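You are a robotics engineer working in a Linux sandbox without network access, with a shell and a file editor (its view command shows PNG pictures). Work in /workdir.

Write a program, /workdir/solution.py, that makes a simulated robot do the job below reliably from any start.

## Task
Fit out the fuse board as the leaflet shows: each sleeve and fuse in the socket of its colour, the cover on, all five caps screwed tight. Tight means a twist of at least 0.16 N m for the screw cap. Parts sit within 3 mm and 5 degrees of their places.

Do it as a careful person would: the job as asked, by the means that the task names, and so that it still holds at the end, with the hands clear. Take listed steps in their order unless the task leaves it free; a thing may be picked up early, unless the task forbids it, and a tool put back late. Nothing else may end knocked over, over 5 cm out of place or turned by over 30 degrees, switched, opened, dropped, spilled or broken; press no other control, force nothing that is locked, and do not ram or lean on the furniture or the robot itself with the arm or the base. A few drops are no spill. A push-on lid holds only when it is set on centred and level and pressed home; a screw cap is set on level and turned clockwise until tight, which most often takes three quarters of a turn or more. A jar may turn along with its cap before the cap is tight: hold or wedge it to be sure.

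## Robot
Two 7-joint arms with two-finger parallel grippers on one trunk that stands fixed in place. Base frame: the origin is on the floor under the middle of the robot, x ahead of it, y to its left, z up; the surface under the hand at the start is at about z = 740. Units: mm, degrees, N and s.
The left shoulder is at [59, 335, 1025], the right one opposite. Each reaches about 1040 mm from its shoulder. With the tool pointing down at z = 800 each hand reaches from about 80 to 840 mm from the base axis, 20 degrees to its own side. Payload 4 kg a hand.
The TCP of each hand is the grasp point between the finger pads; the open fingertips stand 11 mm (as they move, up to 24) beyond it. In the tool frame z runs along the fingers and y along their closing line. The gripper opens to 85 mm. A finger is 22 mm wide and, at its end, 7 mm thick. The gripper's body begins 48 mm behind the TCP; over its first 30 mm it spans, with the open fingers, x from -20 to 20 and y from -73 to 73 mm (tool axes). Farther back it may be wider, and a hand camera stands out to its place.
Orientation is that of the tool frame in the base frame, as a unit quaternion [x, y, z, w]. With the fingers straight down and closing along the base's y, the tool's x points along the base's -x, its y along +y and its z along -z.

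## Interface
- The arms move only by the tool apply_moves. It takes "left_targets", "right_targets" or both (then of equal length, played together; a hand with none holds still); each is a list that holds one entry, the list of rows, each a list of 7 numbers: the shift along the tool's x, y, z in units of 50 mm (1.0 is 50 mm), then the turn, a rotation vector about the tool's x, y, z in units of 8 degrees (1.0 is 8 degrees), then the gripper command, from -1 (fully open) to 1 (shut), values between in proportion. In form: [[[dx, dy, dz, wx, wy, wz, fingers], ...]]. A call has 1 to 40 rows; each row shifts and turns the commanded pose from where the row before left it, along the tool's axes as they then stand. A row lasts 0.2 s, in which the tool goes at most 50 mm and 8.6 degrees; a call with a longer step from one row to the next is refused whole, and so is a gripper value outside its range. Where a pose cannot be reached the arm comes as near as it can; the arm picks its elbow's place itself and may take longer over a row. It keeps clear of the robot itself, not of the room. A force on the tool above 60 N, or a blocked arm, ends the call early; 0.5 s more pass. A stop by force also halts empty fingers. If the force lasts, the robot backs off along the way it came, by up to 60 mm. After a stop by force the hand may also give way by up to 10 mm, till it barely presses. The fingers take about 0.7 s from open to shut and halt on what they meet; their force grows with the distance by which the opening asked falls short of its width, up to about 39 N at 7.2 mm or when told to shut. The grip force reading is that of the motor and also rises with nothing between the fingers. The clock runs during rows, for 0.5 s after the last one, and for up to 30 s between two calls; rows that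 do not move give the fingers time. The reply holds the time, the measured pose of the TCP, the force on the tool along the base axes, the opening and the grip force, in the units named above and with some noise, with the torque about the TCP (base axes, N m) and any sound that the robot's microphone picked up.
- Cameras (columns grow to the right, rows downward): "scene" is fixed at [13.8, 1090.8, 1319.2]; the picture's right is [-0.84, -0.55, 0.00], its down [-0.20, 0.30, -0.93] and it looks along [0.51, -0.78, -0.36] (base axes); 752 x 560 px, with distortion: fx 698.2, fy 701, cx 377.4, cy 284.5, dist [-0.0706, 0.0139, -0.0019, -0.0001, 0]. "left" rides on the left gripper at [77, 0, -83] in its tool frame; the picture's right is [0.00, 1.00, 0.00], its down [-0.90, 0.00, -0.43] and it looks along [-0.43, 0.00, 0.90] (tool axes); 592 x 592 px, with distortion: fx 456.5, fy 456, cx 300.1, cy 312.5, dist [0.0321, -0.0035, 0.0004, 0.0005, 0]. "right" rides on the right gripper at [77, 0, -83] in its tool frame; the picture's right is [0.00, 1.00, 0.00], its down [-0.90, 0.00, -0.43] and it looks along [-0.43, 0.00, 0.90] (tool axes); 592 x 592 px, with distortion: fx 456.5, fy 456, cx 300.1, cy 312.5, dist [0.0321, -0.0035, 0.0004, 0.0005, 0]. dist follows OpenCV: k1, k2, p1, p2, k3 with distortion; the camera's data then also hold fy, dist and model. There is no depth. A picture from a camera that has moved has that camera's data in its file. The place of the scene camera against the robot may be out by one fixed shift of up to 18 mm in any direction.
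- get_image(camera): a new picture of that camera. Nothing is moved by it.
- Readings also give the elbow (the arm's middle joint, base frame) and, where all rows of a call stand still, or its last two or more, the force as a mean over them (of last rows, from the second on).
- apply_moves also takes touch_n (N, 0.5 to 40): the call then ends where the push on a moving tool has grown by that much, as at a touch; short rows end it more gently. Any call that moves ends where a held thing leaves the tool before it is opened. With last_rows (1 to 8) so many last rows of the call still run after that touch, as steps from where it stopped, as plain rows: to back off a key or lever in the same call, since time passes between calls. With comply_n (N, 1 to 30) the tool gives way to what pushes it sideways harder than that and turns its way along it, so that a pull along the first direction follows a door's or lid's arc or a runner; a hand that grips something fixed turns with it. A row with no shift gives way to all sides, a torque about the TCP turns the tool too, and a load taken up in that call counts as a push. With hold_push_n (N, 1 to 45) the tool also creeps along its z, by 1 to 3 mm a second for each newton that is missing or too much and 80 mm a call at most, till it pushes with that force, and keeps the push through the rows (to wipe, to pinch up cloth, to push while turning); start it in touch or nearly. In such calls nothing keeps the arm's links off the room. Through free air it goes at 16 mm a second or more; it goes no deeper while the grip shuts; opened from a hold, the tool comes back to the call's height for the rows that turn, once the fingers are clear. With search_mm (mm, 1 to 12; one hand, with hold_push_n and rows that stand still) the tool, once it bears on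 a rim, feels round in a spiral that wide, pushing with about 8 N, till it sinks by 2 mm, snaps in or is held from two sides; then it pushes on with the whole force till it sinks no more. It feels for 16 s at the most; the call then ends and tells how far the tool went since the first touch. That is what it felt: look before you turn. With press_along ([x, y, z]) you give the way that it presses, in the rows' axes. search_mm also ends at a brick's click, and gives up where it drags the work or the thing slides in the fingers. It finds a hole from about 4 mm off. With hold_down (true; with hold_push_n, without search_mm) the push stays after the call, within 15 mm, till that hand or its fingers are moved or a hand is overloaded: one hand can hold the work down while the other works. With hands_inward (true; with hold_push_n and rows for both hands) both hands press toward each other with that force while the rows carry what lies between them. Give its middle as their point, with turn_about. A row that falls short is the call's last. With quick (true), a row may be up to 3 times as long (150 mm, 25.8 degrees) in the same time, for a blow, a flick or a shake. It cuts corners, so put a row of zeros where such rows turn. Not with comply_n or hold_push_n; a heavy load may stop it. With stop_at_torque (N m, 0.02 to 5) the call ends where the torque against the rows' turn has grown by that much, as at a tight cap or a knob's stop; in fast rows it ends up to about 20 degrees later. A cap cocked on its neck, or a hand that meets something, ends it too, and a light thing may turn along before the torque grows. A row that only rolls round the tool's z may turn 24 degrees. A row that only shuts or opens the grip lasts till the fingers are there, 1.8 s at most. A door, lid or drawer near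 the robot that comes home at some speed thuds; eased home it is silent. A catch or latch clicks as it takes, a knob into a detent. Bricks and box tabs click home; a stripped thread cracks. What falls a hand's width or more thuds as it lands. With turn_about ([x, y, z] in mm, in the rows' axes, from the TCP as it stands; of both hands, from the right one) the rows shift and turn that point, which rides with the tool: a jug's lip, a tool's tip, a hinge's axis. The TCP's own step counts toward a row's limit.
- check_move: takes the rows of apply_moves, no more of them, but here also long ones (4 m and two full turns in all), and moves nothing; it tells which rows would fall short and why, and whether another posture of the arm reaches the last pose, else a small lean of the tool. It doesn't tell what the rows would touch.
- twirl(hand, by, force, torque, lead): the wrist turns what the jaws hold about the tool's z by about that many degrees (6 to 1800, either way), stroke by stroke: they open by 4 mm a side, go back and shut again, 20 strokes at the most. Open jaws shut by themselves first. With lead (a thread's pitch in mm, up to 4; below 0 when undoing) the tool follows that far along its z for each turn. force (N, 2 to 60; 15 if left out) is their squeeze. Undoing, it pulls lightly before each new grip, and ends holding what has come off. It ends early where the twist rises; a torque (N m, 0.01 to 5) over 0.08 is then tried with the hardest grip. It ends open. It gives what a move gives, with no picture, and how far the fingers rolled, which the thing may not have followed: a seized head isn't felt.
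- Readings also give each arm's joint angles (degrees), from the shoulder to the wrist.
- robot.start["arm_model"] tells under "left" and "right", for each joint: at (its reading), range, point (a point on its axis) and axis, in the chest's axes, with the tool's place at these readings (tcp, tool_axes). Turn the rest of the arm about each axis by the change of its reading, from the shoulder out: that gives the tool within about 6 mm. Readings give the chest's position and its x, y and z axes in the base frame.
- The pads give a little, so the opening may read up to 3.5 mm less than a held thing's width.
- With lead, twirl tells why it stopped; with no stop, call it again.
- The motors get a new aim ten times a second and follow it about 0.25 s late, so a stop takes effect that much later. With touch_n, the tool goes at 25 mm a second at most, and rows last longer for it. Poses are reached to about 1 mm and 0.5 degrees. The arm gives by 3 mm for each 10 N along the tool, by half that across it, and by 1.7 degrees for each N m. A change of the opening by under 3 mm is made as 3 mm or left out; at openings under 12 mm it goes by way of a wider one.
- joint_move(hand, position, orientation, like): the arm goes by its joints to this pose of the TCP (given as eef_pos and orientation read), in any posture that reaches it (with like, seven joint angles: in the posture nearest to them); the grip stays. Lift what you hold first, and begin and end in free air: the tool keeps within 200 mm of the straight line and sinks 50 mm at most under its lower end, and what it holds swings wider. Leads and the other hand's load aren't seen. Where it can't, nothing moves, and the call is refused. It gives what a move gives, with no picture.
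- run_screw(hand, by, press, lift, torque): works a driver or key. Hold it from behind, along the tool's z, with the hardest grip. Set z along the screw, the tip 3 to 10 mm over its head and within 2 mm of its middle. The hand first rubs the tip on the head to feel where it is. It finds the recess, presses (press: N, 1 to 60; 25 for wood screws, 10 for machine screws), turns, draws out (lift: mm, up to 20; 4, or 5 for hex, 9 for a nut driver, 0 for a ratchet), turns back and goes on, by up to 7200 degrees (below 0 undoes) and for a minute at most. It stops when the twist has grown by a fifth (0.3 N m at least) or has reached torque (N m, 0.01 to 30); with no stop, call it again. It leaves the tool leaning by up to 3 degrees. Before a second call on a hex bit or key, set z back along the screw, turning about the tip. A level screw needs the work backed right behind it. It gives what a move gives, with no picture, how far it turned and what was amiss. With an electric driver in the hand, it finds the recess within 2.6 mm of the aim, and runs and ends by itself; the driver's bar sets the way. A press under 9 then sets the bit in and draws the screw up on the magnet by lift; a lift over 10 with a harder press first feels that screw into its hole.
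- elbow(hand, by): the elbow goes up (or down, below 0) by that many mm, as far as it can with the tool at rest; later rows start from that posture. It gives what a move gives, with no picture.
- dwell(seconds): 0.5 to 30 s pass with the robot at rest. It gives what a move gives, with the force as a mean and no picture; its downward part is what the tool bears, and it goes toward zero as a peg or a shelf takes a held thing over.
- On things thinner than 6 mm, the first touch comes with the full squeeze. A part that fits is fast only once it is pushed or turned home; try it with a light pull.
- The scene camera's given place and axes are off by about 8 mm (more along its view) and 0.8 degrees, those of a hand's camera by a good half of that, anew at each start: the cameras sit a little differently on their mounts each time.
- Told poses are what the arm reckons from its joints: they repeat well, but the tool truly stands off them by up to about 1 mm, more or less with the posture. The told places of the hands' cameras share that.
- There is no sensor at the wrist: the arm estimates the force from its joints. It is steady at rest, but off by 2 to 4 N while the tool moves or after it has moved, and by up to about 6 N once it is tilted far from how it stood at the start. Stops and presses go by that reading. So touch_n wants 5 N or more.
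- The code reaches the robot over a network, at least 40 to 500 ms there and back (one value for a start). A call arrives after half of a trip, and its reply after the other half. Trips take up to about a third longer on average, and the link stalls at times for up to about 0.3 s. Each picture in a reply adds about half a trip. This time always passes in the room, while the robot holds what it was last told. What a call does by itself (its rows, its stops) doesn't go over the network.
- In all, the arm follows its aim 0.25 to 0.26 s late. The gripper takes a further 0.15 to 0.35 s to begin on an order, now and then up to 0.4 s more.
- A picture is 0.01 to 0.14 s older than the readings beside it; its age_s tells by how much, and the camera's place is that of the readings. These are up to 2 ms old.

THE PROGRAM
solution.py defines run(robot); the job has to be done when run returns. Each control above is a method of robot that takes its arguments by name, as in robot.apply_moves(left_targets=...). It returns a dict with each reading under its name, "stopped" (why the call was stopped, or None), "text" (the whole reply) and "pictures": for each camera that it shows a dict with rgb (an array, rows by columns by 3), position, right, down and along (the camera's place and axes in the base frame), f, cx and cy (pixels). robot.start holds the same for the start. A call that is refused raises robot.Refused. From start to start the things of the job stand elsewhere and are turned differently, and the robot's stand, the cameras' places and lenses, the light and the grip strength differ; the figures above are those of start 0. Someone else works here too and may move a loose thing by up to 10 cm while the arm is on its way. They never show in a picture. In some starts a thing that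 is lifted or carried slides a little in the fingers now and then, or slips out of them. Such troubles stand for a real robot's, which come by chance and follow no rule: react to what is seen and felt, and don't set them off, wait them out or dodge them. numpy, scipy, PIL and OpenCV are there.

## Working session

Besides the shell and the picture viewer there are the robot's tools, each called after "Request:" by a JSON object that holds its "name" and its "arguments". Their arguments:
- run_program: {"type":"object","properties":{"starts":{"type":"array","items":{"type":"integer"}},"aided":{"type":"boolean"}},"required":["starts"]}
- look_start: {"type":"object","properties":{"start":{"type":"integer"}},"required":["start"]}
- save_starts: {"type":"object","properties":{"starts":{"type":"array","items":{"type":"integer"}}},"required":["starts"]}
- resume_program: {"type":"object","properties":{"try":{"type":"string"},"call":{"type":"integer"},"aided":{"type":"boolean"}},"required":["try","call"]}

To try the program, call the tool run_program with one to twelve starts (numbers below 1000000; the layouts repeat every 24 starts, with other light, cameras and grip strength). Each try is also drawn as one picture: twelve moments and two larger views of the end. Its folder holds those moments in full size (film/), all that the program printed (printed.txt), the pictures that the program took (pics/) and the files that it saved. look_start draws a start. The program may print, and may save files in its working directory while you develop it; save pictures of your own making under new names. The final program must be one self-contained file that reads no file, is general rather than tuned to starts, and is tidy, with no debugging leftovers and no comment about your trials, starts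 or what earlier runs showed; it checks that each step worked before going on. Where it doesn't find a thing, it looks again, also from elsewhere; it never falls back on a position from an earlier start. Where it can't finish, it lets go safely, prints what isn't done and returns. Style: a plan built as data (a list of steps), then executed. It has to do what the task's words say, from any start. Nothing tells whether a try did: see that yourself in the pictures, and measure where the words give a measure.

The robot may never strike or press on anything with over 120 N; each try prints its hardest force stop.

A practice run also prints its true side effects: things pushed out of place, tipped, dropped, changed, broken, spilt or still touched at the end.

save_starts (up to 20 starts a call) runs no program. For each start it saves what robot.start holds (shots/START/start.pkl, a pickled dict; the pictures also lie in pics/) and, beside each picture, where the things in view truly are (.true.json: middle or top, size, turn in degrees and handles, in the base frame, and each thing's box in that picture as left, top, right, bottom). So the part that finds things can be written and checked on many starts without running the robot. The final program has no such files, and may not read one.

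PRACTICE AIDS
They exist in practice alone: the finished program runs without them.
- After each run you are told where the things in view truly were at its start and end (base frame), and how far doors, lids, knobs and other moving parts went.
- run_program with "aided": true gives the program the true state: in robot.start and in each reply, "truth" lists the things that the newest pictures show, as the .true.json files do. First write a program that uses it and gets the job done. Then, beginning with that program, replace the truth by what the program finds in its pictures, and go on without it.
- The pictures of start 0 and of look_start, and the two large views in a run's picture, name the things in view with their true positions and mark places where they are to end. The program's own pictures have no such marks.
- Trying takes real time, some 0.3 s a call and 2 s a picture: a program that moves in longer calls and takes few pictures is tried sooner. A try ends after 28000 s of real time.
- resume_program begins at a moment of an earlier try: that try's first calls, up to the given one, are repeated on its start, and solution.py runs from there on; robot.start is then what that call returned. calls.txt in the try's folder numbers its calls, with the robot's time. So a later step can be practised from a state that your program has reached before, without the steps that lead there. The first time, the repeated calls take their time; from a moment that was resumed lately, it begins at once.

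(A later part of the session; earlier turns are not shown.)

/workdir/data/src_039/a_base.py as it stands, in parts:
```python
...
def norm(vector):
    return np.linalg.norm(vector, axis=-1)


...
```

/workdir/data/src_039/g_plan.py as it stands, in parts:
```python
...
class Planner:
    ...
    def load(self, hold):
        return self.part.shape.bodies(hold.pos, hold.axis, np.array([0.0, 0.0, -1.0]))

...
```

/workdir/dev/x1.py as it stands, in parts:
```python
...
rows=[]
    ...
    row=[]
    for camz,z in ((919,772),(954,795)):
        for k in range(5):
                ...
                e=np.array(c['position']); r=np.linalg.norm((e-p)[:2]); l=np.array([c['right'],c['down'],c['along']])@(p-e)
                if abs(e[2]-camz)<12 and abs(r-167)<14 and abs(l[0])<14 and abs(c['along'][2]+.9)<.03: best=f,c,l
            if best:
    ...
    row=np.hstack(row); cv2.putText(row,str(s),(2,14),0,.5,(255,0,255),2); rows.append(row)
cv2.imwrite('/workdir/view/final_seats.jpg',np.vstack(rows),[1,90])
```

View /workdir/view/final_seats.jpg

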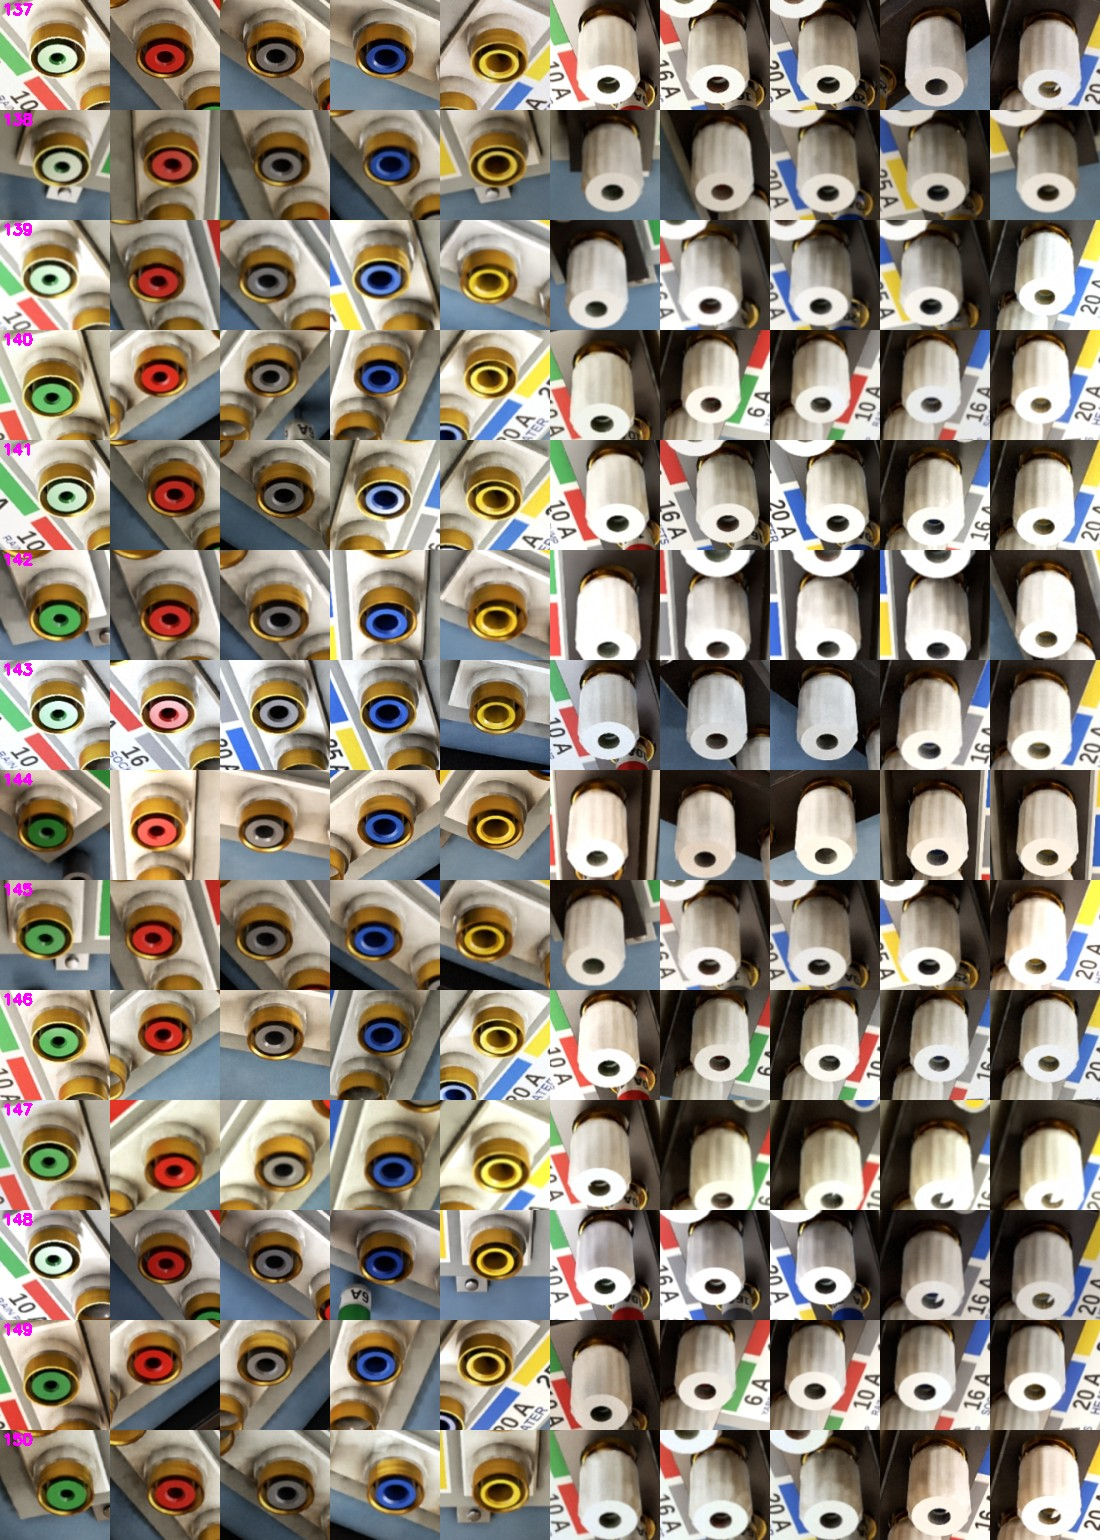

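```bash
cd /workdir && python - <<'E'
t=open('dev/x1.py').read()
t=t.replace("for camz,z in ((919,772),(954,795)):","first=int(next(l for l in open(d+'/calls.txt') if 'twirl' in l).split()[0]); P=[(f,c) for f,c in P if int(f.split('/')[-1].split('_')[0])<first-8]\n    for camz,z in ((954,795),):")
t=t.replace("np.vstack(rows)","np.hstack([np.vstack(rows[:7]),np.zeros((770,14,3),np.uint8),np.vstack(rows[7:])])").replace('final_seats','final_fuses')
open('dev/x2.py','w').write(t)
E
python dev/x2.py; cat > dev/x3.py <<'E'
import glob,json,numpy as np,cv2,sys
# list the calls between pictures, to find grips that were not followed by a carry
for s in sys.argv[1:]:
    d=glob.glob('/workdir/runs/04[12]_start%s'%s)[0]
    P=[(int(f.split('/')[-1].split('_')[0]),f,json.load(open(f))) for f in sorted(glob.glob(d+'/pics/*.json')) if 'scene' not in f]
    out=[]
    for (n,f,c),(n2,f2,c2) in zip(P,P[1:]):
        if n>55 and f[-9:]==f2[-9:] and np.linalg.norm(np.array(c['position'])-c2['position'])<45 and n2-n>5: out.append((n,n2,f.split('_')[-1][:-5],c['position'],c2['position']))
    print(s,*out,sep='\n  ')
E
python dev/x3.py 140 145 146 147 149
```

```text
140
  (63, 74, 'left', [448.3, -175.7, 922.4], [447.6, -175.1, 922.0])
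  (298, 307, 'left', [617.1, -222.3, 942.7], [616.8, -221.8, 942.8])
  (392, 402, 'right', [641.2, -180.1, 970.1], [640.6, -180.4, 959.5])
  (453, 463, 'right', [642.5, -300.0, 967.8], [640.8, -300.5, 960.1])
145
  (83, 93, 'left', [636.9, 453.6, 922.2], [637.6, 453.3, 921.7])
  (364, 374, 'left', [556.7, 27.3, 959.0], [556.6, 27.4, 960.6])
  (423, 433, 'left', [643.3, 230.8, 968.9], [642.2, 231.0, 960.0])
  (486, 497, 'right', [641.9, -212.5, 968.1], [640.2, -211.4, 959.4])
146
  (187, 196, 'right', [525.9, 39.2, 923.2], [526.8, 38.3, 922.1])
  (468, 475, 'left', [537.0, -5.5, 895.9], [523.9, -41.2, 913.4])
  (513, 523, 'right', [639.6, -241.0, 969.7], [638.7, -241.1, 959.2])
  (540, 550, 'right', [639.0, -300.7, 968.8], [638.1, -301.2, 960.1])
  (559, 567, 'right', [492.1, 0.2, 896.2], [531.2, 0.6, 895.4])
147
  (386, 396, 'right', [642.3, -179.8, 968.1], [642.1, -179.9, 959.9])
  (398, 407, 'right', [851.7, -417.2, 940.7], [850.6, -416.6, 940.4])
149
  (123, 133, 'right', [494.4, -26.3, 922.4], [494.1, -26.8, 922.1])
  (352, 362, 'right', [638.7, -180.5, 968.3], [640.0, -180.4, 960.4])
  (362, 371, 'right', [640.0, -180.4, 960.4], [641.4, -181.3, 959.3])
  (463, 472, 'right', [640.5, -241.6, 959.5], [640.4, -241.2, 959.8])
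  (490, 501, 'right', [640.3, -300.5, 965.7], [640.2, -301.2, 959.7])
```

View /workdir/view/final_fuses.jpg

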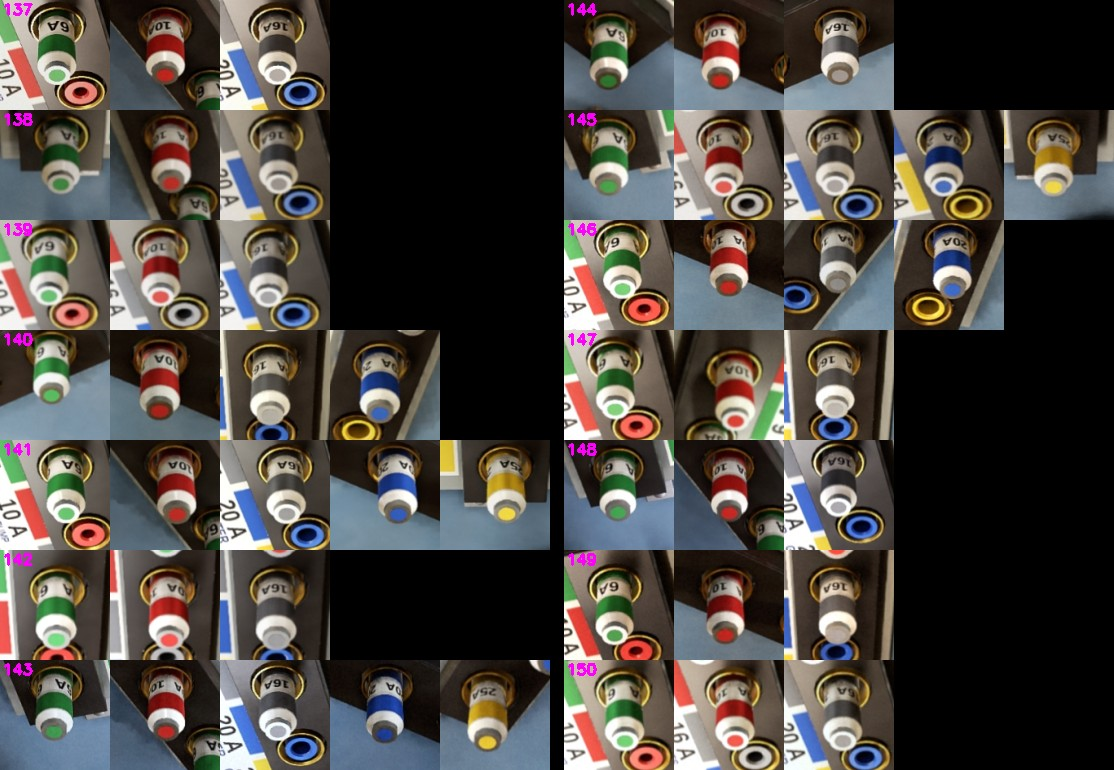

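```bash
cd /workdir && sed -i 's/<first-8\]/<9999][::-1]/; s/abs(e\[2\]-camz)<12/abs(e[2]-camz)<7/' dev/x2.py && python dev/x2.py && python - <<'E'
import cv2,numpy as np,glob
rows=[[],[]]
for s,a,b,side in ((140,63,74,'left'),(145,83,93,'left'),(146,187,196,'right'),(147,398,407,'right'),(149,123,133,'right')):
    d=glob.glob('/workdir/runs/04[12]_start%d'%s)[0]
    for r,n in zip(rows,(a,b)):
        im=cv2.resize(cv2.imread('%s/pics/%03d_%s.png'%(d,n,side)),(300,300),interpolation=cv2.INTER_AREA); cv2.putText(im,'%d #%d'%(s,n),(4,18),0,.6,(255,0,255),2); r.append(im)
cv2.imwrite('view/missed_grips.jpg',np.vstack([np.hstack(r) for r in rows]),[1,90])
E
```

```text
(no output)
```

View /workdir/view/final_fuses.jpg

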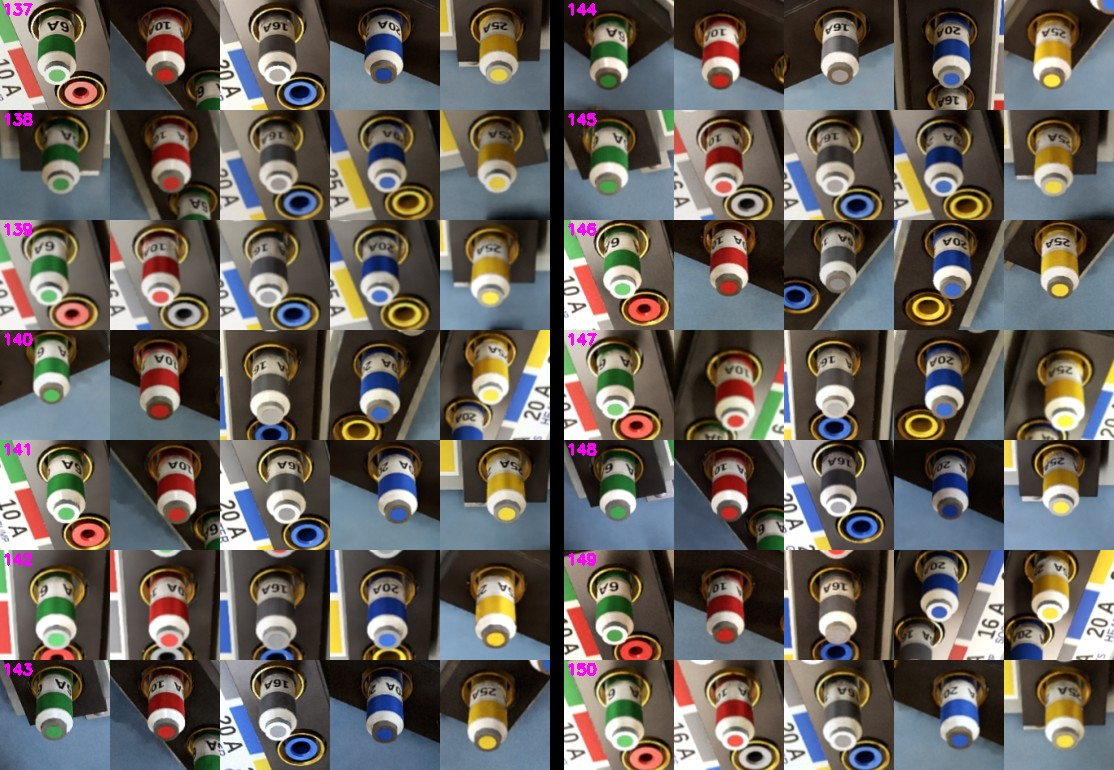

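View /workdir/view/missed_grips.jpg

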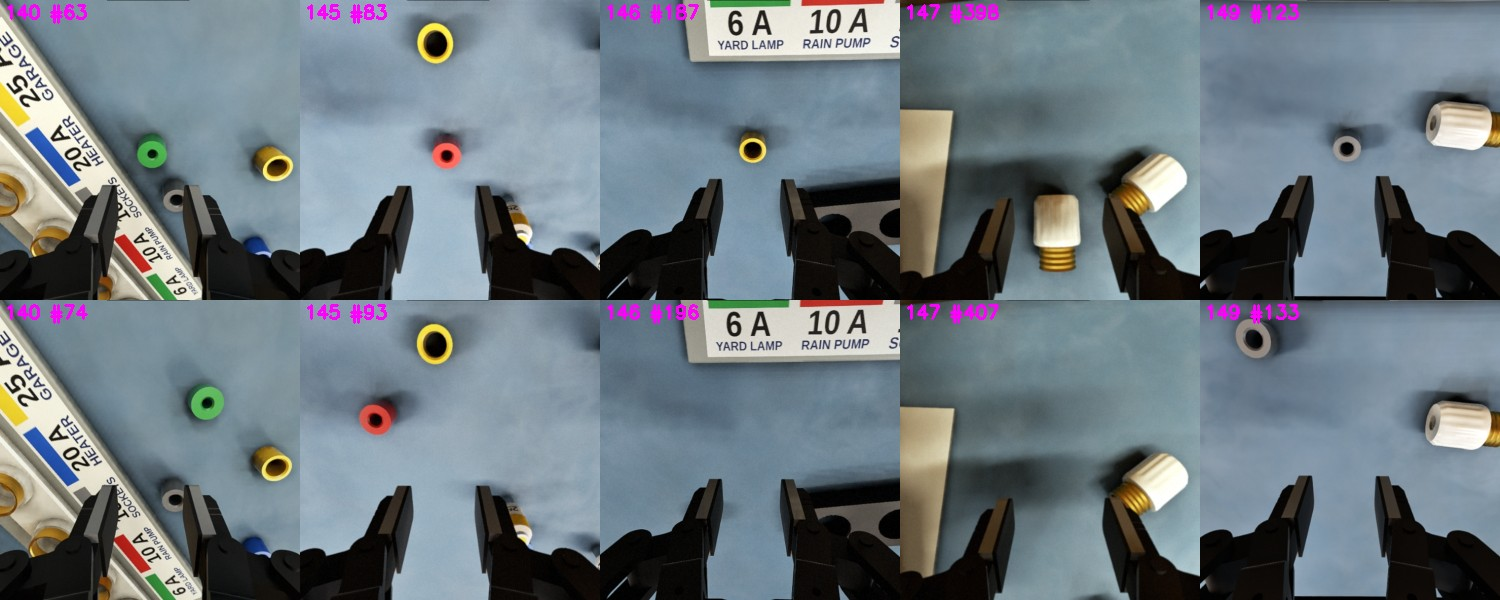

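```bash
cd /workdir && cmp solution.py data/solution_final_041.py && cmp solution.py runs/042_start149/solution.py && echo "final file = tested file"; python - <<'E'
import glob,json,cv2,numpy as np
d='/workdir/runs/042_start149'
P=[(int(f.split('/')[-1].split('_')[0]),f,json.load(open(f))) for f in sorted(glob.glob(d+'/pics/*.json')) if 'scene' not in f]
k=[i for i,(n,f,c) in enumerate(P) if c['position'][2]>1100 and n>70]
starts=[i for i in k if i-1 not in k]; print([P[i][0] for i in starts])
ims=[]
for i in starts:
    for n,f,c in P[i-3:i]:
        im=cv2.resize(cv2.imread(f[:-4]+'png'),(300,300),interpolation=cv2.INTER_AREA); cv2.putText(im,'#%d'%n,(4,18),0,.6,(255,0,255),2); ims.append(im)
cv2.imwrite('view/slip149.jpg',np.vstack([np.hstack(ims[i:i+3]) for i in range(0,len(ims),3)]),[1,90])
E
```

```text
final file = tested file
[387]
```

View /workdir/view/slip149.jpg

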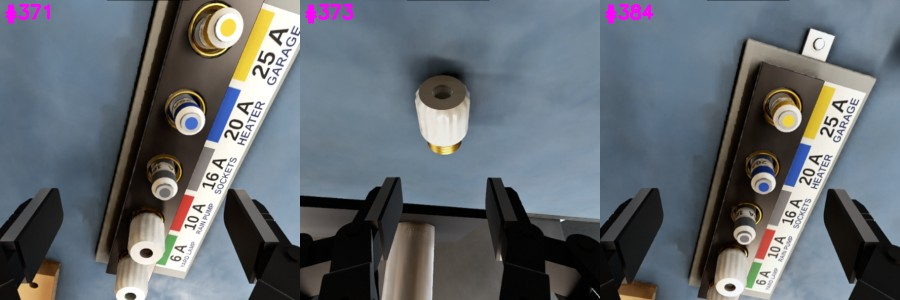

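View /workdir/runs/042_start149/film.png

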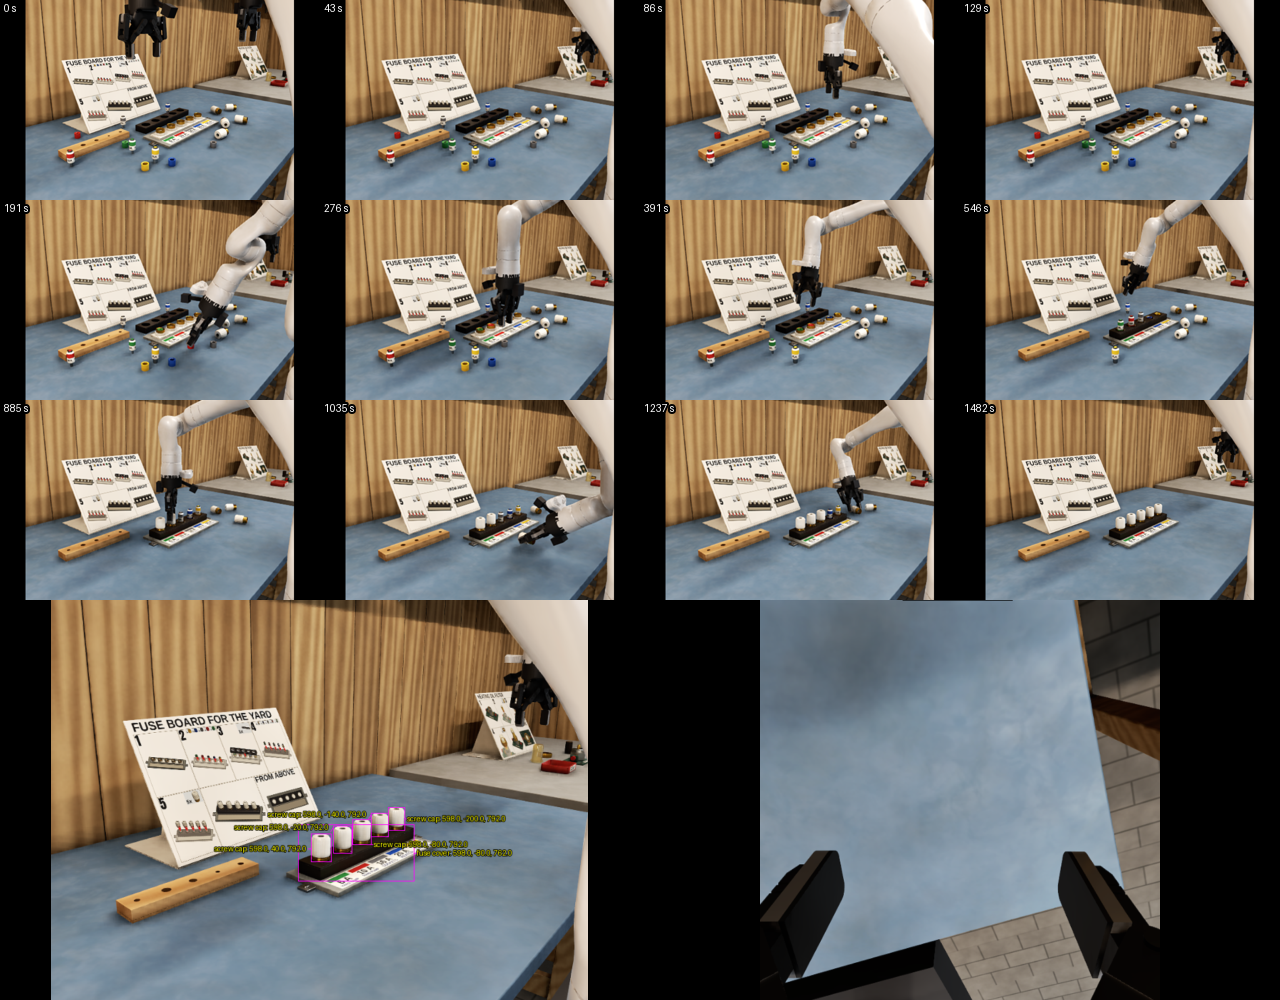

